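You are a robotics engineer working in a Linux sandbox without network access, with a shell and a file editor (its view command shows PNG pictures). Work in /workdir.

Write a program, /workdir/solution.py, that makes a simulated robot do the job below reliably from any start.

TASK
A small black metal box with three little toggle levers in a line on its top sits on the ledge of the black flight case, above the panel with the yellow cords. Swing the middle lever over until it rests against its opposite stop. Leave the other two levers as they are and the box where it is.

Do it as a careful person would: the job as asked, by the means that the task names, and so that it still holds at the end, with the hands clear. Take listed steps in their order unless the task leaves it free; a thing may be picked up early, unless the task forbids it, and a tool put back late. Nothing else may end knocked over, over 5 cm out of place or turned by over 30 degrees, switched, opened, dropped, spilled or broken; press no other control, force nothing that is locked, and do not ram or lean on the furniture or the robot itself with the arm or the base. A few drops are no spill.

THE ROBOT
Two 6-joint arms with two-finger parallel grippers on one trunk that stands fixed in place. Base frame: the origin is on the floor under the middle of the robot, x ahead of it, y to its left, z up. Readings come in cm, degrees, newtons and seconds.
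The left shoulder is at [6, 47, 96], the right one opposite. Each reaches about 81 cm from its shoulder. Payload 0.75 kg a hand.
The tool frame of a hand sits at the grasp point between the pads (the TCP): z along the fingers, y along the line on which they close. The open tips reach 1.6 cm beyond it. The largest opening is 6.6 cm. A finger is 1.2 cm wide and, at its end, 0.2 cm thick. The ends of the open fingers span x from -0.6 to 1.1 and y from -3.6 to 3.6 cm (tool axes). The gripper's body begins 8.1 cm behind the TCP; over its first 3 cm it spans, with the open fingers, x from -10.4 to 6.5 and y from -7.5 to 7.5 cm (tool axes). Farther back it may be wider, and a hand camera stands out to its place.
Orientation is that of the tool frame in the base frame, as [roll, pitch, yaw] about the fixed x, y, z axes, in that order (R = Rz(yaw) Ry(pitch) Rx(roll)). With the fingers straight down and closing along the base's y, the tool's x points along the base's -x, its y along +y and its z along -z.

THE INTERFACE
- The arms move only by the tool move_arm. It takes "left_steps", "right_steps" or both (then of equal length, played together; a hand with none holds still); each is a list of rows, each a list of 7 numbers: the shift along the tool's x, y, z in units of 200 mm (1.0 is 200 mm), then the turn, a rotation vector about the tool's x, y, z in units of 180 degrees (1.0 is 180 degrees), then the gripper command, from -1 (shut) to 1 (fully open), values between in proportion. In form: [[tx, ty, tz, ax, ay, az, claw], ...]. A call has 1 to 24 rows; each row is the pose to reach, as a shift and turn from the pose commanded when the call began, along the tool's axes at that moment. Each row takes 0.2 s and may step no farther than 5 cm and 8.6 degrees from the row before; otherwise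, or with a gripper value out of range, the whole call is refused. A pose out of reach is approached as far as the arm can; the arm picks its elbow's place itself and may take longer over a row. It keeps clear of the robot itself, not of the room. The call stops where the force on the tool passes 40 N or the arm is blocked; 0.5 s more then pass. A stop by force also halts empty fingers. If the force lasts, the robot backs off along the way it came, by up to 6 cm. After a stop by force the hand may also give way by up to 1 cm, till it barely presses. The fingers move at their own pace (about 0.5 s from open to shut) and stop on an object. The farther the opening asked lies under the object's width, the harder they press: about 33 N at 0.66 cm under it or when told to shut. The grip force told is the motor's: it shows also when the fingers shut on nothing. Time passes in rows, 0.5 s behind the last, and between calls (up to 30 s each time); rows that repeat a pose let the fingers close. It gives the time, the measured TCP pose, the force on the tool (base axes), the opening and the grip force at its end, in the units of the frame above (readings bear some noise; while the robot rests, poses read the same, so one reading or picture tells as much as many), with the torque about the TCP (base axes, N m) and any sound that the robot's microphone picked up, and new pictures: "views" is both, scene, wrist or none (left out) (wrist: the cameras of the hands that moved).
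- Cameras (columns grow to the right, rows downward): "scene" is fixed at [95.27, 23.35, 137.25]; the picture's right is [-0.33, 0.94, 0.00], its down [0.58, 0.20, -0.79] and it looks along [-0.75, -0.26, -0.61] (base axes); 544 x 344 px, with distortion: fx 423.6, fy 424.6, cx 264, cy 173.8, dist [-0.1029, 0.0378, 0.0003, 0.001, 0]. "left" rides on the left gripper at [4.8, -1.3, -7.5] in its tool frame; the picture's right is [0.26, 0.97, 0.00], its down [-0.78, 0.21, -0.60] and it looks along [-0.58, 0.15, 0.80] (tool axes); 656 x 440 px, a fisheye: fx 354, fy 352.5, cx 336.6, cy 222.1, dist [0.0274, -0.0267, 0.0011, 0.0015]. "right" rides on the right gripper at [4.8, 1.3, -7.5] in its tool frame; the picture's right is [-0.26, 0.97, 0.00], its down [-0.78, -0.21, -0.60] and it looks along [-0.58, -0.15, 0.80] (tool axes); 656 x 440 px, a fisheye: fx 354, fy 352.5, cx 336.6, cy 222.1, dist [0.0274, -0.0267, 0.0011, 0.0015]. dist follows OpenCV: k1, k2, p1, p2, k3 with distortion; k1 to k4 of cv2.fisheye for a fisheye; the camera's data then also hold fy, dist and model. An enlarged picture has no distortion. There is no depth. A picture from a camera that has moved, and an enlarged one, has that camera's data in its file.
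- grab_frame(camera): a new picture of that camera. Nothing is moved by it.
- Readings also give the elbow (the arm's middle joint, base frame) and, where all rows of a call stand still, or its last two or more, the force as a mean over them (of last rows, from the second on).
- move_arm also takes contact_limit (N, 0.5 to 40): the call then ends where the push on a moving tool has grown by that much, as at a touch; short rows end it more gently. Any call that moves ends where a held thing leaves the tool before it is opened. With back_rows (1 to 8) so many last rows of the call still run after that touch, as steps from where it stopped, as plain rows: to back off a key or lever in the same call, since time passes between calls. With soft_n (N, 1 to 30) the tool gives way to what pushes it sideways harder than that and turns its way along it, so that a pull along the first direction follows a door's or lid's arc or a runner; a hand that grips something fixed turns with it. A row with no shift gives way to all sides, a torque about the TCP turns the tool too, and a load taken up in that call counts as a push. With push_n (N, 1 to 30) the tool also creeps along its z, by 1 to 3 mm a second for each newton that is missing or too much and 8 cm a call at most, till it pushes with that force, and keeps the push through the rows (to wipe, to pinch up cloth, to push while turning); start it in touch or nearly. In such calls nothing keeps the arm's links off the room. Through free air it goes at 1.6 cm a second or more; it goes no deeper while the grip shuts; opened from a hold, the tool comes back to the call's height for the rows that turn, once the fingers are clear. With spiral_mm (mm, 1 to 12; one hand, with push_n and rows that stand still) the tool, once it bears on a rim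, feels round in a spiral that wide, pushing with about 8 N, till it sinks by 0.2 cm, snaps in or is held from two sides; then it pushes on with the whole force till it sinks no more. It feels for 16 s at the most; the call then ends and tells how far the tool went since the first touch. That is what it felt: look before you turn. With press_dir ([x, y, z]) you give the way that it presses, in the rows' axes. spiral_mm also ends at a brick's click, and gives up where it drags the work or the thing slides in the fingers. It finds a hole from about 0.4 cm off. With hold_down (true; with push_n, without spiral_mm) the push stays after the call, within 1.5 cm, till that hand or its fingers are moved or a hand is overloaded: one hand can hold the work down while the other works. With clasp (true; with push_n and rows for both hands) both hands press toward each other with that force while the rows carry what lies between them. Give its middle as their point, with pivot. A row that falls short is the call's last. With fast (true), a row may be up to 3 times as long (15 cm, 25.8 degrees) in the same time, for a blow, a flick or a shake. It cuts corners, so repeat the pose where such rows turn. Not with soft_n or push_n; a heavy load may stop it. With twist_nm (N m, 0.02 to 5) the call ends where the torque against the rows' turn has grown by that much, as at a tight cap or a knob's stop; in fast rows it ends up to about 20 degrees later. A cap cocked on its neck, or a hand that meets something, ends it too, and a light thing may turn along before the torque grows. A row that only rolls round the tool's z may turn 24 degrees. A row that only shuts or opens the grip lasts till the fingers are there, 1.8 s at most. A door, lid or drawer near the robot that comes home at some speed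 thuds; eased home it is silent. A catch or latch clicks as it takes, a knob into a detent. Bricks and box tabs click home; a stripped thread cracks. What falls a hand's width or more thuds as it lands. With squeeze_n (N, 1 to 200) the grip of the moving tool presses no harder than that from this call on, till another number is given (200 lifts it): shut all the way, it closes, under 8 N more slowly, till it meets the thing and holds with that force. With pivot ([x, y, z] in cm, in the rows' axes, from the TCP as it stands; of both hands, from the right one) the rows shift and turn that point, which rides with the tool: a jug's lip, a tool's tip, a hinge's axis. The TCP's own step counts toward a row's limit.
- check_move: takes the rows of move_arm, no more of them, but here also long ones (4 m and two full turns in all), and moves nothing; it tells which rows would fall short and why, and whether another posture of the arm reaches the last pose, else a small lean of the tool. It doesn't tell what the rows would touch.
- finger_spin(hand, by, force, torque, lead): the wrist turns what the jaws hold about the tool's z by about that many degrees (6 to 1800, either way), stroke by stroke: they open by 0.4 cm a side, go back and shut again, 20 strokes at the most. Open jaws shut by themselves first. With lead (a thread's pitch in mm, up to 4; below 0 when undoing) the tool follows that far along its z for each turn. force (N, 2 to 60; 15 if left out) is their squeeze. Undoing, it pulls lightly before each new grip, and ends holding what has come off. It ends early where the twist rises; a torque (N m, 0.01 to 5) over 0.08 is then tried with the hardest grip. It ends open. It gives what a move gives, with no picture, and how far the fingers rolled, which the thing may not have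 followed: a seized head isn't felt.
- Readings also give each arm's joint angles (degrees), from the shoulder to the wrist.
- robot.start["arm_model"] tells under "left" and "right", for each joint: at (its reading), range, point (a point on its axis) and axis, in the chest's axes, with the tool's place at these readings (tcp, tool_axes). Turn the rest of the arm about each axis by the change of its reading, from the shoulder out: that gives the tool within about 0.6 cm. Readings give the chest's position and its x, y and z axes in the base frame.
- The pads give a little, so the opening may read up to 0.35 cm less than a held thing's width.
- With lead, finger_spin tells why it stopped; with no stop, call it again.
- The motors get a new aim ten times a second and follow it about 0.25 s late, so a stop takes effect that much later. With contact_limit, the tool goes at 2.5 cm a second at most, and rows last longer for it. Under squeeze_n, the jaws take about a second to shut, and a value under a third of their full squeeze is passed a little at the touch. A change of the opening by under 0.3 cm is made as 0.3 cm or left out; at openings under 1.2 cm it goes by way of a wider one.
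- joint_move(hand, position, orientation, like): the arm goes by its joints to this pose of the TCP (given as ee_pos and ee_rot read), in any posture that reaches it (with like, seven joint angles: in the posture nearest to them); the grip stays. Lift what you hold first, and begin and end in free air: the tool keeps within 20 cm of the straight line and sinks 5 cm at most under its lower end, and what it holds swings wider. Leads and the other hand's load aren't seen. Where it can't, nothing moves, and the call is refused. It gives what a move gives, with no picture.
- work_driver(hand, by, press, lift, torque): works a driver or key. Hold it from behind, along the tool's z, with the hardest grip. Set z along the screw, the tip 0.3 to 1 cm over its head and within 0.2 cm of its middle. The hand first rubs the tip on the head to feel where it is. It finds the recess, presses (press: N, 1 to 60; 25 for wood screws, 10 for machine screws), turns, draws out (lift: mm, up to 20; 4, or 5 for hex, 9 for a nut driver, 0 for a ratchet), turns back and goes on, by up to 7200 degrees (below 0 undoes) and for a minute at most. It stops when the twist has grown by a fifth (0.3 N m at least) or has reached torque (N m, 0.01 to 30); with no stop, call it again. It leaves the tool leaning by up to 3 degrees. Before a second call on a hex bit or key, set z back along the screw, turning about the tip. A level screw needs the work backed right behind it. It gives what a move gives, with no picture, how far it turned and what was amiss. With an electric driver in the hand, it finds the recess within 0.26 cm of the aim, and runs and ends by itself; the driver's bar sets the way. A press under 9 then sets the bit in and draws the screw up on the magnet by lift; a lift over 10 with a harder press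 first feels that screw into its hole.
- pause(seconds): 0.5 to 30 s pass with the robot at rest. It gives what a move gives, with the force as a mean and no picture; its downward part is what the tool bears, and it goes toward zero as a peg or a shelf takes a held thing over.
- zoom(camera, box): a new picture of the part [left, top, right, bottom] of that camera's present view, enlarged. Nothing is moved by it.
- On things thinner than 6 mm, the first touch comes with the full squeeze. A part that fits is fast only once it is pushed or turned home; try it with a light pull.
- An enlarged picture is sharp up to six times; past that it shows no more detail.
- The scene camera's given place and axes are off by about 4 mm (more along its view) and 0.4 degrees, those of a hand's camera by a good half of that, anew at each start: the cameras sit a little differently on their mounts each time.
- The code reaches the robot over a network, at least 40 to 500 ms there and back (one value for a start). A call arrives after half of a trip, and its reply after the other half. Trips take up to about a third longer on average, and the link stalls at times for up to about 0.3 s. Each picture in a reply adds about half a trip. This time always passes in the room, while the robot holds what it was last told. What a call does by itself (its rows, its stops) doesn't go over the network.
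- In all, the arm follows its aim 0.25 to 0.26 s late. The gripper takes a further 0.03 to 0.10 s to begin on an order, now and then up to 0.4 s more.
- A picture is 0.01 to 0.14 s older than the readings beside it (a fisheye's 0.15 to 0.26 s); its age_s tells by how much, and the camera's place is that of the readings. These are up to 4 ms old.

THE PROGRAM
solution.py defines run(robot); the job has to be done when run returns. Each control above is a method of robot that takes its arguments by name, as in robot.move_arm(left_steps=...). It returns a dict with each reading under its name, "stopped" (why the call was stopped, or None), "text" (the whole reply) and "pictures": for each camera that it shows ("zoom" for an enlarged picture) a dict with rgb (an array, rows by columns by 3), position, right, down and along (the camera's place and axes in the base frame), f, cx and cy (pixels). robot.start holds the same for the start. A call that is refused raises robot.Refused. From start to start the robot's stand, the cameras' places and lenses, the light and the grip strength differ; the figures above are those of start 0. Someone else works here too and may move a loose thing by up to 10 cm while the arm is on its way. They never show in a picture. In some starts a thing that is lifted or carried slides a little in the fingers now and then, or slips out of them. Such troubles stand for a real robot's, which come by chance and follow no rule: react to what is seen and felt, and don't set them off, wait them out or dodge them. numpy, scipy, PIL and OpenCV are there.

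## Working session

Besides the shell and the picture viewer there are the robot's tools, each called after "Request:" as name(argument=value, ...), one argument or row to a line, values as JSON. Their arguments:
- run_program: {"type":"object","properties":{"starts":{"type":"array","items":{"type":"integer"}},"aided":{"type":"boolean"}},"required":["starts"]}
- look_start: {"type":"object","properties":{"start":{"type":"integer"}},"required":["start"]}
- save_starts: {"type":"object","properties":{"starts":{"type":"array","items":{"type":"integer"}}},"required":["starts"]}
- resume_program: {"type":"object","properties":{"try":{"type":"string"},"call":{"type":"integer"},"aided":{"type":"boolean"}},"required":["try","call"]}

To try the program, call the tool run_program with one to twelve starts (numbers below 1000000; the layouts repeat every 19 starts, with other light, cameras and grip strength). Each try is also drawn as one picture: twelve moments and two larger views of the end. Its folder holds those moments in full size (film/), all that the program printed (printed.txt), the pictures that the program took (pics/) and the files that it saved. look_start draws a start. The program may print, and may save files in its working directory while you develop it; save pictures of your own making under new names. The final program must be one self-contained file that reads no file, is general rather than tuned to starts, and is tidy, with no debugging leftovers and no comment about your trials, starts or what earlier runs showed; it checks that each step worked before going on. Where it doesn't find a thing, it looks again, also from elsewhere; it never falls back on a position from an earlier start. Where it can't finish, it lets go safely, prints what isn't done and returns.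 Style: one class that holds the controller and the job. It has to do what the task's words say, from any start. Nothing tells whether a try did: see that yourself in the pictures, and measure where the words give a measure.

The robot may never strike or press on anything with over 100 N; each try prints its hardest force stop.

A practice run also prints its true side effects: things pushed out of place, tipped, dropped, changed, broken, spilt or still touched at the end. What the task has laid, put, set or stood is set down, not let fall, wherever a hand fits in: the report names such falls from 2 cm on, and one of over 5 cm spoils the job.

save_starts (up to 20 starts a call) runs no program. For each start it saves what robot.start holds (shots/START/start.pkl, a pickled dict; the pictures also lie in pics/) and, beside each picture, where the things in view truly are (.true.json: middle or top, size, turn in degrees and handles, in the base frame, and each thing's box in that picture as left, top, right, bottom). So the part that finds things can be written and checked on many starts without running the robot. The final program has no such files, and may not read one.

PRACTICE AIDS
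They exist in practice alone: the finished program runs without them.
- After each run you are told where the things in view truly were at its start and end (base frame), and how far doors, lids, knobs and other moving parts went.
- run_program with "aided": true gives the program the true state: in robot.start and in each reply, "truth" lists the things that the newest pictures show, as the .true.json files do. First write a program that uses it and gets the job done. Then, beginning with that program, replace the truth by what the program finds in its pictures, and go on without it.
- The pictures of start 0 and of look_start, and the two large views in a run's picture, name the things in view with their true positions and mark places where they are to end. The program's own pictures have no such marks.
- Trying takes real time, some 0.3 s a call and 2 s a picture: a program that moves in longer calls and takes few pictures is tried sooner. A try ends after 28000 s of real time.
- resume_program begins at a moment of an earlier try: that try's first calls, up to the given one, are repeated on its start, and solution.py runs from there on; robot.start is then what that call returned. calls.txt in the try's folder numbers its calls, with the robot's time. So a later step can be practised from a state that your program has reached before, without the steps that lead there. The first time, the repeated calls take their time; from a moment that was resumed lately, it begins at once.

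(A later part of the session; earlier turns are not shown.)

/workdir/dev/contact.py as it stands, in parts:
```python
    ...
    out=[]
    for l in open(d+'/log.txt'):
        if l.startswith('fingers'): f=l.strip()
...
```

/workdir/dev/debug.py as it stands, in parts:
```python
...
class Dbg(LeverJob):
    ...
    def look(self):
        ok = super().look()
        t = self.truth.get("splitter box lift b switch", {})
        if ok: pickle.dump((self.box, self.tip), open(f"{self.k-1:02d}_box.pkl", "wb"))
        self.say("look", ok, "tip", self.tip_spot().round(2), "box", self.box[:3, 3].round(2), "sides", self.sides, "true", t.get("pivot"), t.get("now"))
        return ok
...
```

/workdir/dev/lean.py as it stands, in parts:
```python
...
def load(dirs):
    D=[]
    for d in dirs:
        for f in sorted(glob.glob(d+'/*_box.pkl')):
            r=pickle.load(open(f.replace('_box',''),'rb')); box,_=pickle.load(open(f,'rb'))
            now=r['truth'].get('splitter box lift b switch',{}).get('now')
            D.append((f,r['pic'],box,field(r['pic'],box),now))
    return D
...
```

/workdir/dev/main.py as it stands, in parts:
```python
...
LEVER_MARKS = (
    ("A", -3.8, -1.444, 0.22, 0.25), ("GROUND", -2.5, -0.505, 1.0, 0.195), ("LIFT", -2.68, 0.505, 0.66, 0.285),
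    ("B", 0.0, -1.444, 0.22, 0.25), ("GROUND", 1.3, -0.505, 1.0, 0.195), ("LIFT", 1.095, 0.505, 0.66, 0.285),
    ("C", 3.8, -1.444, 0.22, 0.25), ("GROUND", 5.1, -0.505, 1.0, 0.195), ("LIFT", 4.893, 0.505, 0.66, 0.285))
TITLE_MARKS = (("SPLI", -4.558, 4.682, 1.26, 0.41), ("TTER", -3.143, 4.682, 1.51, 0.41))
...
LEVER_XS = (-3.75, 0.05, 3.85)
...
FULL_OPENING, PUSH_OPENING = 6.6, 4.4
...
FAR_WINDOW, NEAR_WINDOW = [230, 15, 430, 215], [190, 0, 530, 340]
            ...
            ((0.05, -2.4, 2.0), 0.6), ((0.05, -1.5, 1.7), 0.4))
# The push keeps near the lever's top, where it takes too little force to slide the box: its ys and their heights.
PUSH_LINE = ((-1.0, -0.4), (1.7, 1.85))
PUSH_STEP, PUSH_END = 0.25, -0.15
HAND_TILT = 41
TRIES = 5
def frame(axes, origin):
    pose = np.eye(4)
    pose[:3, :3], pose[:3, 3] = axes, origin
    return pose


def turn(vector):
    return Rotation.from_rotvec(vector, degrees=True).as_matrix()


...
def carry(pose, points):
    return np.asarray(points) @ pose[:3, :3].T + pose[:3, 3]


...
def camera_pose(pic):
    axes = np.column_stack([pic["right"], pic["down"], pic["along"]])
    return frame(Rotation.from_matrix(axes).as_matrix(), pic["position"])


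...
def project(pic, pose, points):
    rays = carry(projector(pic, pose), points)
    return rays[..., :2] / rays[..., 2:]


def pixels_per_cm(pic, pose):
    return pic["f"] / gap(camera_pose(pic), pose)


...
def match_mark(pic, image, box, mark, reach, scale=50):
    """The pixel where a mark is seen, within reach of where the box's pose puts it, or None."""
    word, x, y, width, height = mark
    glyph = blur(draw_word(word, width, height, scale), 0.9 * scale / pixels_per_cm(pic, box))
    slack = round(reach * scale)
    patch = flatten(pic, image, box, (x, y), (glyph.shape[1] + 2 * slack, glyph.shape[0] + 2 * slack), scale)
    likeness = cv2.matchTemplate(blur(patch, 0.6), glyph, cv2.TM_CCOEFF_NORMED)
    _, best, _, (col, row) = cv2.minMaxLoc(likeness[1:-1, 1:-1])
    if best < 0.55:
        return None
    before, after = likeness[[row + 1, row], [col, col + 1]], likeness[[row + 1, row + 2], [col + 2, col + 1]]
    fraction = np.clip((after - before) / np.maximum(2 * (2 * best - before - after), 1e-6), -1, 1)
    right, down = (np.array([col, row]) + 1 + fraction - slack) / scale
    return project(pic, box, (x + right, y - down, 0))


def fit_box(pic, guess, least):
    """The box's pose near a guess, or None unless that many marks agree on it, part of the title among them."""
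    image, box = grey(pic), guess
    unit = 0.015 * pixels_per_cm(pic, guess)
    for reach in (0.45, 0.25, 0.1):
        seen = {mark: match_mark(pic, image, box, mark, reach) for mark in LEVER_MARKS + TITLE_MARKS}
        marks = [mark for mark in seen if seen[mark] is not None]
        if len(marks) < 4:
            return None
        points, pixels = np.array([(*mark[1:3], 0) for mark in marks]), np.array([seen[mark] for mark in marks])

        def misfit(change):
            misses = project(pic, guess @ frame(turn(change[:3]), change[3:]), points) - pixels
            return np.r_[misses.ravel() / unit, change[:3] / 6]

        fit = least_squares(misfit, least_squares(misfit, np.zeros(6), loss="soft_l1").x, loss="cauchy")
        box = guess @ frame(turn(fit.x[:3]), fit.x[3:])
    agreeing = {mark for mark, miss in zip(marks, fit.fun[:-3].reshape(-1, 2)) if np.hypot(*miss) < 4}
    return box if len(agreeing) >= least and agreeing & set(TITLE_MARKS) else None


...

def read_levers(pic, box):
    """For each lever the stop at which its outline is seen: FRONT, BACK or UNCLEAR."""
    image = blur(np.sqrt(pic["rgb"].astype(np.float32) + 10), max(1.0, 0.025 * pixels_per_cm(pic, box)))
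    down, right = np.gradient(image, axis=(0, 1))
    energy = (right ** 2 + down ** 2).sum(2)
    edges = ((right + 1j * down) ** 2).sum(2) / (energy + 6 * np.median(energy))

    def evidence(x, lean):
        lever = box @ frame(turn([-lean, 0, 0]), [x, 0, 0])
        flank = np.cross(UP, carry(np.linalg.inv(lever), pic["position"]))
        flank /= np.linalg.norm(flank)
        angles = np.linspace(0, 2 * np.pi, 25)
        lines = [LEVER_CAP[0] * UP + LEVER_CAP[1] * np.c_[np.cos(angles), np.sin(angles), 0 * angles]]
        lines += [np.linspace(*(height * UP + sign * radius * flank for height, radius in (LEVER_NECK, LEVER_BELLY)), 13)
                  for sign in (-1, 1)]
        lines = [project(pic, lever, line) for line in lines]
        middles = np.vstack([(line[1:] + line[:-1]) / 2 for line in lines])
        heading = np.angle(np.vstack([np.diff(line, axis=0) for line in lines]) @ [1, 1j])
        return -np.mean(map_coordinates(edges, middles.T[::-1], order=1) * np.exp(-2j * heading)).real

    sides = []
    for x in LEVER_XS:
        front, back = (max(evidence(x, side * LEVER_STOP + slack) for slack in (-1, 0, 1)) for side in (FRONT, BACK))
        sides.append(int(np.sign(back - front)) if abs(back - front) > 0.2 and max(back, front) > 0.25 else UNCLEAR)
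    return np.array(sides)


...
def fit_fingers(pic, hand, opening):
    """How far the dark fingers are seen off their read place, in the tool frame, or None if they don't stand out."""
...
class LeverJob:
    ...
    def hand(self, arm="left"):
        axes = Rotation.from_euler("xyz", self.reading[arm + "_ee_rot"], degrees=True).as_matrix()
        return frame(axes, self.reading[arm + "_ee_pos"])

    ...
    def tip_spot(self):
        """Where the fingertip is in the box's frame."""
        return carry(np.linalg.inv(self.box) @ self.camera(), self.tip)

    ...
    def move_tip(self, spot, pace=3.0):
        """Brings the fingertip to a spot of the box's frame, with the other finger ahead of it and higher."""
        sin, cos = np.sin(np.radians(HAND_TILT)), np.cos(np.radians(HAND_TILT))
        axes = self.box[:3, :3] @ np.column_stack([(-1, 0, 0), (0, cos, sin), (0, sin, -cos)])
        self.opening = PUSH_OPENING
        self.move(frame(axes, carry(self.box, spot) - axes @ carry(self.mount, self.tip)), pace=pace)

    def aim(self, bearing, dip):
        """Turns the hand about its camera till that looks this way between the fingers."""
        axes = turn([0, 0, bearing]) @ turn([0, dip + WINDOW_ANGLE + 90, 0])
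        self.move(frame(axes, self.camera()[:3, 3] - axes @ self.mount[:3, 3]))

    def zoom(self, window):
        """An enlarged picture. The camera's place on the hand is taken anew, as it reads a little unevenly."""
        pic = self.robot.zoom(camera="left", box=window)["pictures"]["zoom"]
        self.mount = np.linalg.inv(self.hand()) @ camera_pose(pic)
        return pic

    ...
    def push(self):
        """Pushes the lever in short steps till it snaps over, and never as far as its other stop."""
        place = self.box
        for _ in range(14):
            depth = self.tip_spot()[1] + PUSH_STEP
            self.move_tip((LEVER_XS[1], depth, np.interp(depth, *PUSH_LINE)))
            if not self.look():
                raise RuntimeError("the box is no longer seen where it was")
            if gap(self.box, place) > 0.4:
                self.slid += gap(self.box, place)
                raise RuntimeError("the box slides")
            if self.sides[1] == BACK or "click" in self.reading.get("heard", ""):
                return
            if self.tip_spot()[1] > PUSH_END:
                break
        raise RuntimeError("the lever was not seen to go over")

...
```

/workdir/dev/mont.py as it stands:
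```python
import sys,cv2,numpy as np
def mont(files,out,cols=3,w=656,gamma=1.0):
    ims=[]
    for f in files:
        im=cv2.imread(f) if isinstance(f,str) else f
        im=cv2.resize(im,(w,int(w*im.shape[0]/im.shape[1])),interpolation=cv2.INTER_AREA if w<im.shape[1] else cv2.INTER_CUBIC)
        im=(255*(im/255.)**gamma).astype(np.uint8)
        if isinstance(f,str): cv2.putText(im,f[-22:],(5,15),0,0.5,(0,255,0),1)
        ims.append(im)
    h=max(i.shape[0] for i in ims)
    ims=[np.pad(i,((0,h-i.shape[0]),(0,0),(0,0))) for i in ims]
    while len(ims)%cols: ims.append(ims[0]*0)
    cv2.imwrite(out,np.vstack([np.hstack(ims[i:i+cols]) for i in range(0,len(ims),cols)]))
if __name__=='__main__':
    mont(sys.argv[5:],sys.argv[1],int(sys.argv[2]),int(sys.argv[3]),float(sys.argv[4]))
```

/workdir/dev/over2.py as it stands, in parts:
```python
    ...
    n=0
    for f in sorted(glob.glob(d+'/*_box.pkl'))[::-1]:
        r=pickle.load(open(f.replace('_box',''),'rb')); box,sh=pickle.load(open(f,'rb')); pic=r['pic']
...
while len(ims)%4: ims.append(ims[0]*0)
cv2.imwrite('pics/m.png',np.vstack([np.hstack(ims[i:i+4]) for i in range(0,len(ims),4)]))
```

```bash
cd /workdir; cat > dev/margin.py <<'E'
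import sys,pickle,glob,re,io; sys.path.insert(0,'dev')
import main
from main import *
np.set_printoptions(precision=2,suppress=True,linewidth=200)
src=open('dev/main.py').read()
src=src.replace("        sides.append(int(np.sign","        EV.append((front,back))\n        sides.append(int(np.sign").replace("    return box if len(agreeing)","    AG[:]=[m[0][0] if m in agreeing else '.' for m in LEVER_MARKS+TITLE_MARKS]\n    return box if len(agreeing)")
G={'EV':[],'AG':[]}; exec(src,G)
for d in sys.argv[1:]:
    print(d, [l.split()[1] for l in open(d+'/log.txt') if l.startswith('zoom') and '230, 15' in l], [l.strip() for l in open(d+'/log.txt') if 'heard' in l or 'click' in l][:1] and 'click')
    for f in sorted(glob.glob(d+'/*_box.pkl')):
        r=pickle.load(open(f.replace('_box',''),'rb')); box,tip=pickle.load(open(f,'rb')); pic=r['pic']
        G['EV'].clear(); G['fit_box'](pic,box,4); G['read_levers'](pic,box)
        now=r['truth'].get('splitter box lift b switch',{}).get('now')
        print(' ',f[-10:-8],''.join(G['AG']),carry(np.linalg.inv(box)@camera_pose(pic),tip),box[:3,3],now,' '.join('%.2f/%.2f'%e for e in G['EV']),r['reading'].get('heard',''))
E
python dev/margin.py runs/008_*
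```

```text
runs/008_start0 ['1'] click
  04 AGLBG.CG.ST [-1.37 -8.98 12.14] [58.8   4.42 78.82] -0.0 0.53/-0.06 0.62/0.01 0.96/0.02 
  05 AGLBG.CG.ST [-2.23 -7.48  7.3 ] [58.67  4.34 78.78] -0.0 0.78/-0.03 0.88/-0.00 0.97/0.03 
  06 AGLBG.CG.ST [-0.53 -5.32  4.8 ] [58.62  4.29 78.82] -0.0 0.86/-0.05 0.88/0.07 0.98/0.02 
  07 AGLBG.CG.ST [-0.24 -3.47  3.1 ] [58.58  4.26 78.78] -0.0 0.73/-0.01 0.89/-0.03 0.97/-0.01 
  08 .GLBG.CG.ST [ 0.05 -2.41  2.08] [58.53  4.27 78.76] -0.0 0.54/0.01 0.81/-0.01 0.90/0.01 
  09 .GLB...G.ST [ 0.05 -1.47  1.67] [58.55  4.29 78.77] -0.0 0.59/-0.04 0.92/-0.02 0.96/-0.03 
  10 .GLB...G.ST [ 0.1  -1.21  1.77] [58.54  4.26 78.75] -0.0 0.49/-0.02 0.90/0.00 0.87/-0.00 
  11 .GLB...G.ST [ 0.11 -1.05  1.64] [58.54  4.25 78.76] 0.0 0.47/-0.00 0.80/0.02 0.85/-0.01 
  12 .GLB...G.ST [ 0.15 -0.84  1.65] [58.56  4.26 78.75] 6.4 0.52/-0.00 0.06/0.07 0.82/0.00 
  13 .GLB...G.ST [ 0.14 -0.61  1.76] [58.57  4.25 78.76] 14.2 0.55/0.00 0.02/0.04 0.80/-0.00 
  14 .GLB.....ST [ 0.06 -0.25  1.94] [58.56  4.27 78.72] 43.9 0.51/-0.06 -0.04/0.62 0.65/-0.01 click
  15 AGLBGLCG.ST [-2.71 -9.62 11.21] [58.75  4.4  78.8 ] 43.9 0.66/-0.04 0.13/0.56 0.96/-0.02 
runs/008_start10 ['1', '2', '3'] click
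  06 AGLBG.CG.ST [ -1.69 -10.26  10.71] [51.94 -2.38 78.93] -0.0 0.68/-0.01 0.80/0.02 0.92/0.04 
  07 AGLBG.CG.ST [-1.79 -7.53  6.96] [52.07 -2.27 78.94] -0.0 0.68/-0.00 0.86/0.08 0.97/0.04 
  08 AGLBG.CG.ST [-0.57 -4.99  5.07] [51.99 -2.21 78.83] -0.0 0.75/-0.04 0.88/0.09 0.97/0.02 
  09 AGLBG.CG.ST [-0.01 -3.61  3.15] [52.02 -2.14 78.79] -0.0 0.65/-0.00 0.88/0.10 0.97/0.01 
  10 AGLBG.CG.ST [ 0.08 -2.41  1.93] [52.02 -2.12 78.76] -0.0 0.64/0.02 0.89/-0.01 0.95/-0.02 
  11 .GLB...G.ST [ 0.23 -1.58  1.8 ] [52.   -2.19 78.78] -0.0 0.46/0.00 0.89/0.04 0.92/-0.01 
  12 .GLB...G.ST [ 0.18 -1.5   1.65] [51.98 -2.2  78.78] -0.0 0.49/-0.03 0.90/0.04 0.96/-0.00 
  13 AGLB...G.ST [-0.19 -1.09  1.7 ] [51.97 -2.22 78.81] -0.0 0.63/-0.01 0.77/0.04 0.95/0.00 
  14 AGLB...G.ST [-0.12 -0.91  1.6 ] [51.96 -2.26 78.8 ] 3.3 0.63/-0.02 0.26/0.08 0.95/-0.01 
  15 .GLB...G.ST [ 0.07 -0.75  1.7 ] [51.98 -2.32 78.79] 8.9 0.66/-0.05 -0.08/0.01 0.93/-0.01 
  16 AGLB.....ST [-0.06 -0.4   1.99] [51.94 -2.35 78.83] 18.7 0.81/-0.03 -0.00/-0.04 0.71/0.00 
  17 AGLB.....ST [-0.04 -0.07  1.78] [51.9  -2.32 78.85] 43.9 0.87/-0.02 0.03/0.66 0.65/-0.01 click
  18 AGLBGLCG.ST [-2.62 -9.81 11.16] [51.91 -2.56 79.07] 43.9 0.68/-0.04 0.07/0.59 0.95/0.02 
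runs/008_start3 ['1'] click
  04 AGLBG.CG.ST [-1.53 -9.29 11.98] [58.87  4.27 79.56] -0.0 0.51/-0.07 0.74/0.04 0.97/0.06 
  05 AGLBG.CG.ST [-2.14 -7.7   7.18] [58.73  4.31 79.51] -0.0 0.82/-0.03 0.92/0.00 0.98/0.06 
  06 AGLBG.CG.ST [-0.57 -5.21  4.83] [58.65  4.26 79.47] -0.0 0.84/-0.09 0.89/0.08 0.98/0.08 
  07 AGLBG.CG.ST [-0.13 -3.47  3.14] [58.63  4.27 79.45] -0.0 0.74/0.01 0.93/0.04 0.98/0.01 
  08 AGLBG..G.ST [ 0.04 -2.25  2.1 ] [58.63  4.27 79.42] -0.0 0.74/0.02 0.93/0.04 0.98/-0.03 
  09 AGLB...G.ST [ 0.05 -1.49  1.73] [58.61  4.3  79.41] -0.0 0.62/-0.01 0.95/0.00 0.98/0.00 
  10 AGLB...G.ST [ 0.06 -1.27  1.66] [58.62  4.31 79.4 ] -0.0 0.60/-0.03 0.95/0.06 0.97/0.02 
  11 AGLB...G.ST [ 0.07 -1.02  1.68] [58.64  4.28 79.41] 1.3 0.68/-0.04 0.76/0.08 0.96/0.02 
  12 AGLB...G.ST [ 0.08 -0.81  1.78] [58.62  4.28 79.39] 7.9 0.77/-0.03 -0.12/0.06 0.94/-0.03 
  13 AGLB.....ST [ 0.04 -0.45  1.73] [58.62  4.29 79.38] 18.8 0.86/-0.03 -0.02/0.03 0.89/-0.00 
  14 .GLB....LST [-0.   -0.14  1.97] [58.63  4.26 79.36] 43.9 0.89/-0.08 -0.11/0.60 0.67/-0.02 click
  15 AGLBGLCG.ST [-2.63 -9.78 11.21] [58.84  4.32 79.54] 43.9 0.76/-0.04 0.18/0.69 0.97/0.04 
runs/008_start5 ['1', '2', '3'] click
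  06 AGLBG..G.ST [-2.44 -9.13 11.3 ] [55.52  0.13 79.61] -0.0 0.72/-0.04 0.76/0.07 0.96/0.03 
  07 AGLBG.CG.ST [-2.31 -7.44  7.27] [55.35  0.13 79.55] -0.0 0.82/-0.03 0.84/0.02 0.98/0.02 
  08 AGLBG.CG.ST [-0.52 -5.08  5.13] [55.14  0.2  79.44] -0.0 0.86/-0.03 0.88/0.09 0.98/0.03 
  09 AGLBG..G.ST [ 0.03 -3.3   3.16] [55.03  0.21 79.32] -0.0 0.75/-0.01 0.88/-0.05 0.98/-0.00 
  10 AGLBG.CG.ST [ 0.12 -2.35  1.98] [55.03  0.24 79.28] -0.0 0.71/0.03 0.91/0.04 0.98/-0.03 
  11 AGLB...G.ST [ 0.12 -1.47  1.68] [54.99  0.22 79.23] -0.0 0.63/-0.02 0.93/0.00 0.97/-0.04 
  12 AGLB...G.ST [ 0.1  -1.24  1.77] [54.97  0.21 79.21] -0.0 0.63/-0.05 0.92/0.04 0.96/-0.00 
  13 AGLB...G.ST [-0.04 -0.99  1.54] [54.98  0.2  79.22] 0.8 0.57/-0.02 0.82/0.04 0.96/0.01 
  14 AGLB...G.ST [ 0.02 -0.88  1.63] [54.98  0.17 79.23] 4.7 0.55/0.03 0.13/0.06 0.94/0.01 
  15 AGLB.....ST [ 0.03 -0.48  2.02] [54.97  0.15 79.21] 17.6 0.87/-0.06 -0.01/-0.02 0.77/-0.02 
  16 AGLB.....ST [ 0.04 -0.25  1.88] [54.98  0.15 79.21] 43.9 0.93/-0.06 -0.02/0.60 0.67/-0.02 click
  19 AGLBGLCG.ST [ -2.38 -10.04  10.97] [55.55  0.2  79.67] 43.9 0.76/-0.03 0.17/0.65 0.97/0.05 
```

```bash
cd /workdir; python - <<'E'
s=open('dev/main.py').read()
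def rep(a,b):
    global s
    assert s.count(a)==1,(s.count(a),a)
    s=s.replace(a,b)
rep('''# The push keeps near the lever's top, where it takes too little force to slide the box: its ys and their heights.
PUSH_LINE = ((-1.0, -0.4), (1.7, 1.85))
PUSH_STEP, PUSH_END = 0.25, -0.15
''','''# The push keeps near the lever's top, where it takes too little force to slide the box.
PUSH_HEIGHT, PUSH_STEP, PUSH_END = 1.72, 0.25, -0.15
''')
rep('''            depth = self.tip_spot()[1] + PUSH_STEP
            self.move_tip((LEVER_XS[1], depth, np.interp(depth, *PUSH_LINE)))
''','''            self.move_tip((LEVER_XS[1], self.tip_spot()[1] + PUSH_STEP, PUSH_HEIGHT))
''')
open('dev/main.py','w').write(s)
E
cat > dev/faultA.py <<'E'

_search = search_box
_n = [0]
def search_box(*a):
    _n[0] += 1
    return None if _n[0] <= 54 else _search(*a)
class FaultA(Dbg):
    def measure_fingers(self):
        self.opening = PUSH_OPENING
        for bearing, dip in ((0, 80), (25, 80), (50, 70), (0, 90), (-25, 85), (30, 55), (60, 55)):
            self.aim(bearing, dip)
            print(bearing, dip, np.round(fit_fingers(self.zoom(NEAR_WINDOW), self.hand(), self.reading["left_width"]) if 1 else 0, 2) if fit_fingers(self.zoom(NEAR_WINDOW), self.hand(), self.reading["left_width"]) is not None else None)
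        super().measure_fingers()
def run(robot):
    j = FaultA(robot); j.run(); print("pics", j.k, "Fmax %.0f" % j.fmax)
E
cat dev/main.py dev/debug.py dev/faultA.py > solution.py; python - <<'E'
import pickle
for s in range(19):
    st=pickle.load(open(f'/workdir/shots/{s}/start.pkl','rb')); print(s,st['left_ee_pos'],st['right_ee_pos'])
E
```

```text
0 [26.29, 12.34, 107.88] [32.94, -12.99, 101.76]
1 [33.13, 12.59, 103.97] [31.0, -17.04, 106.57]
2 [30.08, 18.82, 111.37] [26.48, -11.78, 109.09]
3 [30.11, 18.61, 111.26] [28.33, -5.98, 104.49]
4 [32.53, 14.13, 104.19] [25.98, -12.92, 110.46]
5 [36.33, 20.75, 101.86] [33.93, -10.16, 101.66]
6 [31.77, 15.72, 105.0] [28.53, -5.35, 108.85]
7 [33.58, 11.22, 101.68] [36.46, -20.45, 101.85]
8 [31.13, 16.95, 106.62] [27.0, -10.49, 107.72]
9 [29.19, 20.09, 111.81] [27.92, -7.88, 107.73]
10 [37.3, 19.0, 101.75] [33.07, -12.64, 101.75]
11 [27.04, 10.6, 108.48] [34.14, -9.34, 101.67]
12 [36.65, 20.2, 104.15] [34.58, -7.71, 101.7]
13 [40.59, 21.99, 101.8] [32.48, -14.02, 101.74]
14 [32.65, 13.8, 101.77] [27.7, -8.6, 107.66]
15 [31.69, 15.91, 106.91] [27.49, -9.19, 105.97]
16 [32.46, 14.14, 101.7] [33.29, -12.11, 105.58]
17 [33.75, 10.8, 101.69] [33.56, -11.18, 104.1]
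18 [26.63, 11.51, 108.26] [27.51, -9.33, 106.44]
```

Request:
run_program(
  starts=[10,0],
  aided=true,
)

```text
start 10: the program ran to its end; ended at 202 s after 133 calls; force stops 0; side effects: none; picture: runs/009_start10/film.png
truly, at the start (base frame, cm): splitter box lift b switch middle [51.2, -2.8, 79.9], turned to -0.0 degrees (shut 0.0, open 44.0); valve compressor power switch middle [53.5, -10.4, 102.8], turned to 44.0 degrees (shut 0.0, open 44.0); headphone amp power switch middle [53.9, -10.1, 93.7], turned to 44.0 degrees (shut 0.0, open 44.0); valve compressor bypass switch middle [58.1, -5.8, 101.8], turned to -0.0 degrees (shut 0.0, open 44.0); splitter box lift c switch middle [48.5, -5.5, 79.9], turned to -0.0 degrees (shut 0.0, open 44.0); equaliser power switch middle [53.9, -10.1, 80.5], turned to 44.0 degrees (shut 0.0, open 44.0); splitter box middle [52.0, -3.9, 76.8], turned -135.0 degrees; valve compressor make up knob middle [63.7, -0.8, 102.3], turned to -0.0 degrees (shut 0.0, open 270.0); splitter box lift a switch middle [53.9, -0.1, 79.8], turned to -0.0 degrees (shut 0.0, open 44.0); valve compressor attack knob middle [69.0, 4.5, 102.3], turned to -0.0 degrees (shut 0.0, open 270.0); splitter cord middle [45.9, -11.4, 68.8]; headphone amp source knob middle [68.3, 3.8, 92.6], turned to -0.0 degrees (shut 0.0, open 120.0); equaliser treble knob middle [60.9, -3.6, 80.8], turned to 135.0 degrees (shut 0.0, open 270.0); valve compressor ratio knob middle [74.0, 9.5, 102.3], turned to -0.0 degrees (shut 0.0, open 120.0); yellow patch cord plug middle [47.1, 2.4, 67.5], turned -135.0 degrees; headphone amp level knob middle [74.0, 9.5, 92.6], turned to -0.0 degrees (shut 0.0, open 270.0)
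truly, at the end (base frame, cm): splitter box lift b switch middle [51.2, -2.8, 79.9], turned to -0.0 degrees (shut 0.0, open 44.0); splitter box lift a switch middle [53.9, -0.1, 79.8], turned to -0.0 degrees (shut 0.0, open 44.0); splitter box lift c switch middle [48.5, -5.5, 79.9], turned to -0.0 degrees (shut 0.0, open 44.0); valve compressor bypass switch middle [58.1, -5.8, 101.8], turned to -0.0 degrees (shut 0.0, open 44.0); valve compressor power switch middle [53.5, -10.4, 102.8], turned to 44.0 degrees (shut 0.0, open 44.0); headphone amp power switch middle [53.9, -10.1, 93.7], turned to 44.0 degrees (shut 0.0, open 44.0); valve compressor make up knob middle [63.7, -0.8, 102.3], turned to -0.0 degrees (shut 0.0, open 270.0); splitter box middle [52.0, -3.9, 76.8], turned -135.0 degrees; headphone amp source knob middle [68.3, 3.8, 92.6], turned to -0.0 degrees (shut 0.0, open 120.0); valve compressor attack knob middle [69.0, 4.5, 102.3], turned to -0.0 degrees (shut 0.0, open 270.0); yellow patch cord plug middle [47.1, 2.4, 67.5], turned -135.0 degrees; equaliser treble knob middle [60.9, -3.6, 80.8], turned to 135.0 degrees (shut 0.0, open 270.0); equaliser power switch middle [53.9, -10.1, 80.5], turned to 44.0 degrees (shut 0.0, open 44.0); equaliser high mid knob middle [66.9, 2.4, 80.8], turned to 135.0 degrees (shut 0.0, open 270.0); headphone amp level knob middle [74.0, 9.5, 92.6], turned to -0.0 degrees (shut 0.0, open 270.0); valve compressor ratio knob middle [74.0, 9.5, 102.3], turned to -0.0 degrees (shut 0.0, open 120.0)
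truly, parts that move: splitter box lift b switch turns from 0 (shut) to 44 (open) degrees: -0 at the start, -0 to -0 on the way, -0 at the end; valve compressor power switch turns from 0 (shut) to 44 (open) degrees: 44 at the start, 44 to 44 on the way, 44 at the end; headphone amp power switch turns from 0 (shut) to 44 (open) degrees: 44 at the start, 44 to 44 on the way, 44 at the end; valve compressor bypass switch turns from 0 (shut) to 44 (open) degrees: -0 at the start, -0 to -0 on the way, -0 at the end; splitter box lift c switch turns from 0 (shut) to 44 (open) degrees: -0 at the start, -0 to -0 on the way, -0 at the end; equaliser power switch turns from 0 (shut) to 44 (open) degrees: 44 at the start, 44 to 44 on the way, 44 at the end; valve compressor make up knob turns from 0 (shut) to 270 (open) degrees: -0 at the start, -0 to -0 on the way, -0 at the end; splitter box lift a switch turns from 0 (shut) to 44 (open) degrees: -0 at the start, -0 to -0 on the way, -0 at the end
0 80 [ 0.25  0.03 -0.13]
25 80 [ 0.26  0.05 -0.13]
50 70 [ 0.2   0.02 -0.09]
0 90 [ 0.22  0.06 -0.15]
-25 85 [ 0.28  0.05 -0.11]
30 55 None
60 55 None
Not done: the box was not found.
pics 67 Fmax 21

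start 0: the program ran to its end; ended at 206 s after 134 calls; force stops 0; side effects: none; picture: runs/009_start0/film.png
truly, at the start (base frame, cm): splitter box lift b switch middle [58.3, 4.3, 79.9], turned to -0.0 degrees (shut 0.0, open 44.0); valve compressor power switch middle [60.6, -3.3, 102.8], turned to 44.0 degrees (shut 0.0, open 44.0); headphone amp power switch middle [61.0, -3.0, 93.7], turned to 44.0 degrees (shut 0.0, open 44.0); splitter box lift c switch middle [55.6, 1.6, 79.9], turned to -0.0 degrees (shut 0.0, open 44.0); valve compressor bypass switch middle [65.2, 1.3, 101.8], turned to -0.0 degrees (shut 0.0, open 44.0); equaliser power switch middle [61.0, -3.0, 80.5], turned to 44.0 degrees (shut 0.0, open 44.0); splitter cord middle [53.0, -4.3, 68.8]; splitter box middle [59.1, 3.2, 76.8], turned -135.0 degrees; splitter box lift a switch middle [61.0, 7.0, 79.8], turned to -0.0 degrees (shut 0.0, open 44.0); valve compressor make up knob middle [70.8, 6.3, 102.3], turned to -0.0 degrees (shut 0.0, open 270.0); yellow link cord middle [72.8, -31.3, 101.9]; equaliser treble knob middle [68.0, 3.5, 80.8], turned to 135.0 degrees (shut 0.0, open 270.0)
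truly, at the end (base frame, cm): splitter box lift b switch middle [58.3, 4.3, 79.9], turned to -0.0 degrees (shut 0.0, open 44.0); valve compressor power switch middle [60.6, -3.3, 102.8], turned to 44.0 degrees (shut 0.0, open 44.0); splitter box lift c switch middle [55.6, 1.6, 79.9], turned to -0.0 degrees (shut 0.0, open 44.0); valve compressor bypass switch middle [65.2, 1.3, 101.8], turned to -0.0 degrees (shut 0.0, open 44.0); splitter box lift a switch middle [61.0, 7.0, 79.8], turned to -0.0 degrees (shut 0.0, open 44.0); splitter box middle [59.1, 3.2, 76.8], turned -135.0 degrees; valve compressor make up knob middle [70.8, 6.3, 102.3], turned to -0.0 degrees (shut 0.0, open 270.0); yellow patch cord plug middle [54.1, 9.5, 67.5], turned -135.0 degrees; splitter cord middle [53.0, -4.3, 68.8]
truly, parts that move: splitter box lift b switch turns from 0 (shut) to 44 (open) degrees: -0 at the start, -0 to -0 on the way, -0 at the end; valve compressor power switch turns from 0 (shut) to 44 (open) degrees: 44 at the start, 44 to 44 on the way, 44 at the end; headphone amp power switch turns from 0 (shut) to 44 (open) degrees: 44 at the start, 44 to 44 on the way, 44 at the end; splitter box lift c switch turns from 0 (shut) to 44 (open) degrees: -0 at the start, -0 to -0 on the way, -0 at the end; valve compressor bypass switch turns from 0 (shut) to 44 (open) degrees: -0 at the start, -0 to -0 on the way, -0 at the end; equaliser power switch turns from 0 (shut) to 44 (open) degrees: 44 at the start, 44 to 44 on the way, 44 at the end; splitter box lift a switch turns from 0 (shut) to 44 (open) degrees: -0 at the start, -0 to -0 on the way, -0 at the end; valve compressor make up knob turns from 0 (shut) to 270 (open) degrees: -0 at the start, -0 to -0 on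 the way, -0 at the end
0 80 [ 0.36 -0.45 -0.33]
25 80 [ 0.37 -0.41 -0.32]
50 70 [ 0.42 -0.37 -0.27]
0 90 [ 0.35 -0.42 -0.34]
-25 85 [ 0.32 -0.4  -0.3 ]
30 55 None
60 55 [ 0.46 -0.39 -0.29]
Not done: the box was not found.
pics 68 Fmax 26
```

```bash
cd /workdir; cat > dev/t3.py <<'E'
import sys,pickle,glob,re; sys.path.insert(0,'dev')
from main import *
from multiprocessing import Pool
cv2.setNumThreads(1)
np.set_printoptions(precision=1,suppress=True,linewidth=200)
def one(a):
    d,k=a
    r=pickle.load(open(f'{d}/{k:02d}.pkl','rb')); pic=r['pic']; C=camera_pose(pic)
    ray=C[:3,:3]@[(328-pic['cx'])/pic['f'],(328-pic['cy'])/pic['f'],1]; b=np.degrees(np.arctan2(ray[1],ray[0]))
    box=search_box(pic,b-90+np.arange(-72,73,4),np.geomspace(16,60,24))
    P={'0':[58.6,3.9,78.6],'10':[51.6,-3.2,78.6]}[d.split('start')[1]]
    px=project(pic,frame(turn([0,0,-135]),P),[[0,0,0],[-4,4.7,0]])
    return k,round(b),round(np.degrees(np.arcsin(-ray[2]/np.linalg.norm(ray)))),C[:3,3],px.round().ravel(),None if box is None else box[:3,3]-P
if __name__=='__main__':
  for d in sys.argv[1:]:
    ks=[int(l.split()[1]) for l in open(d+'/log.txt') if l.startswith('zoom') and '230, 15' in l]
    with Pool(4) as p: R=p.map(one,[(d,k) for k in ks])
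    print(d)
    for i,r in enumerate(R):
        if r[5] is not None or ((r[4]>0)&(r[4]<656)).all() or i%18==17: print(*r)
E
nproc; time python dev/t3.py runs/009_start10 runs/009_start0
```

```text
2
runs/009_start10
15 -34 49 [ 32.6  17.7 109.4] [161. 312. 233. 422.] [-0.7  0.   0.3]
17 -54 49 [ 32.8  17.8 109.2] [396. 373. 483. 460.] [-0.7  0.2  0.3]
21 -36 35 [ 32.9  17.9 108.8] [208.  27. 287. 163.] None
23 -56 35 [ 32.7  18.1 109.2] [472.  92. 564. 198.] [-0.9  0.1  0.3]
30 49 65 [ 33.1  17.8 108.4] [-1188.  -786. -1273.  -500.] None
35 -54 50 [ 34.1  28.2 110. ] [215. 469. 305. 538.] [ 0.1 -0.1  1.2]
41 -56 35 [ 34.2  28.3 109.9] [276. 197. 371. 279.] [-0.1 -0.3  1.3]
48 49 65 [ 34.7  28.2 109.3] [-2297. -2088. -2231. -1476.] None
51 -35 50 [ 34.5  12.2 104.3] [243. 342. 317. 469.] [-0.7  0.4  0.1]
53 -54 49 [ 34.4  12.2 105. ] [474. 343. 570. 448.] [-0.8  0.5  0. ]
57 -36 35 [ 34.4  12.  103.9] [297.  41. 376. 197.] None
66 49 65 [ 34.9  12.2 103.8] [ -984.  -511. -1098.  -247.] None
runs/009_start0
14 -14 50 [ 22.   10.3 114.4] [364. 447. 366. 526.] [-0.2 -1.1  1. ]
15 5 50 [ 21.9  10.4 114.5] [125. 384. 111. 465.] [-0.1 -1.4  1. ]
16 -35 50 [ 21.7  10.8 114.8] [629. 443. 646. 521.] [-0.2 -0.9  1. ]
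20 -15 36 [ 22.   10.1 114.6] [429. 177. 426. 269.] [-0.3 -1.3  0.9]
21 3 35 [ 21.8  10.6 115. ] [182.  71. 168. 168.] [-0.3 -1.5  0.8]
31 48 65 [ 22.3  10.  114.6] [-489.  312. -569.  388.] None
32 -15 50 [ 23.6  21.1 115.6] [169. 421. 189. 501.] [-0.1 -0.9  1. ]
34 -35 50 [ 23.2  21.6 115.8] [414. 466. 447. 537.] [-0.1 -0.6  1.1]
38 -15 36 [ 23.6  21.  115.6] [199. 122. 221. 219.] [-0.3 -1.   1. ]
40 -35 35 [ 23.4  21.1 115.7] [488. 189. 519. 274.] [-0.1 -0.7  1. ]
49 49 65 [ 24.   20.4 115.6] [-796.    2. -871.  111.] None
50 -14 51 [ 23.7   5.  109.6] [464. 520. 456. 600.] [-0.3 -1.2  0.9]
51 4 49 [ 23.7   4.8 109.7] [227. 449. 202. 527.] [-0.2 -1.4  0.9]
55 44 50 [ 23.4   5.3 110.9] [-371.  120. -447.  197.] [ -7.1  62.  -24.6]
56 -15 36 [ 23.6   4.7 109.7] [534. 239. 517. 330.] [-0.4 -1.3  0.8]
57 3 35 [ 23.7   5.2 110. ] [285. 166. 258. 257.] [-0.4 -1.5  0.8]
67 49 65 [ 23.9   4.4 109.8] [-394.  458. -482.  527.] None
real	4m53.876s
user	9m30.035s
sys	0m0.546s
```

```bash
cd /workdir; cat > dev/t4.py <<'E'
import sys,pickle; sys.path.insert(0,'dev')
from main import *
from mont import mont
src=open('dev/main.py').read()
src=src.replace("    if best < 0.55:","    SC.append(round(best,2))\n    if best < 0.55:").replace("    return box if len(agreeing)","    print(SC[-11:],len(agreeing),Rotation.from_matrix(box[:3,:3]).as_euler('xyz',degrees=True).round(),round(pixels_per_cm(pic,box)))\n    return box if len(agreeing)")
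G={'SC':[]}; exec(src,G)
ims=[]
for d,k in (('runs/009_start0',55),('runs/009_start10',21),('runs/009_start10',57),('runs/009_start0',32),('runs/009_start0',14),('runs/009_start10',35)):
    pic=pickle.load(open(f'{d}/{k:02d}.pkl','rb'))['pic']; C=camera_pose(pic); print(d,k)
    ray=C[:3,:3]@[(328-pic['cx'])/pic['f'],(328-pic['cy'])/pic['f'],1]; b=np.degrees(np.arctan2(ray[1],ray[0]))
    box=G['search_box'](pic,b-90+np.arange(-72,73,4),np.geomspace(16,60,24))
    im=pic['rgb'][:,:,::-1].copy()
    if box is not None:
        for m in LEVER_MARKS+TITLE_MARKS: cv2.circle(im,tuple(project(pic,box,[*m[1:3],0]).round().astype(int)),8,(0,255,0),1)
    ims.append(im)
mont(ims,'pics/m.png',3,560,0.7)
E
python dev/t4.py
```

```text
runs/009_start0 55
[0.74, 0.53, 0.63, 0.77, 0.38, 0.68, 0.74, 0.52, 0.64, -0.22, 0.28] 6 [  -4.    3. -114.] 12
[0.76, 0.5, 0.74, 0.71, 0.27, 0.7, 0.7, 0.51, 0.76, 0.56, 0.22] 7 [  -4.   -4. -110.] 11
runs/009_start10 21
[0.62, 0.52, -0.01, 0.68, 0.49, 0.78, 0.44, 0.55, 0.65, 0.01, 0.21] 4 [  0.   0. -54.] 8
[0.6, 0.75, 0.3, 0.26, 0.74, 0.39, 0.59, 0.74, 0.18, 0.22, 0.31] 4 [  -2.  -11. -138.] 13
[0.37, 0.68, 0.32, 0.21, 0.59, 0.27, 0.67, 0.69, 0.36, 0.13, 0.26] 3 [  15.   -1. -126.] 28
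[0.6, 0.61, 0.85, 0.54, 0.08, 0.62, 0.06, 0.33, 0.85, 0.07, 0.23] 3 [ -1.   0. -62.] 7
[0.7, 0.73, -0.21, 0.37, 0.6, 0.26, 0.22, 0.58, 0.37, 0.62, 0.27] 3 [  0.  -0. 175.] 10
[0.6, 0.73, 0.59, 0.17, 0.73, 0.6, 0.7, 0.53, 0.09, 0.15, 0.1] 4 [  -5.   10. -117.] 13
runs/009_start10 57
[0.28, 0.68, 0.14, 0.28, 0.57, 0.19, 0.69, 0.64, 0.28, 0.19, 0.21] 3 [  12.   -4. -129.] 34
[0.54, 0.66, 0.43, -0.02, 0.65, 0.06, -0.03, 0.42, 0.72, 0.34, 0.61] 3 [ -1.   0. -55.] 7
[0.67, 0.14, 0.61, 0.26, 0.63, 0.67, -0.0, 0.68, 0.65, 0.34, 0.37] 3 [  3.  -1. -55.] 8
[-0.04, 0.74, 0.35, 0.77, 0.72, 0.33, 0.59, 0.72, 0.32, 0.26, 0.36] 4 [  12.   -7. -134.] 11
runs/009_start0 32
[0.92, 0.94, 0.92, 0.97, 0.95, 0.94, 0.95, 0.95, 0.95, 0.67, 0.78] 11 [   1.   -0. -136.] 19
runs/009_start0 14
[0.89, 0.95, 0.92, 0.96, 0.95, 0.93, 0.95, 0.96, 0.94, 0.62, 0.78] 11 [   1.   -0. -136.] 19
runs/009_start10 35
[0.98, 0.97, 0.97, 0.99, 0.96, 0.95, 0.96, 0.94, 0.95, 0.8, 0.8] 11 [   1.   -4. -132.] 21
```

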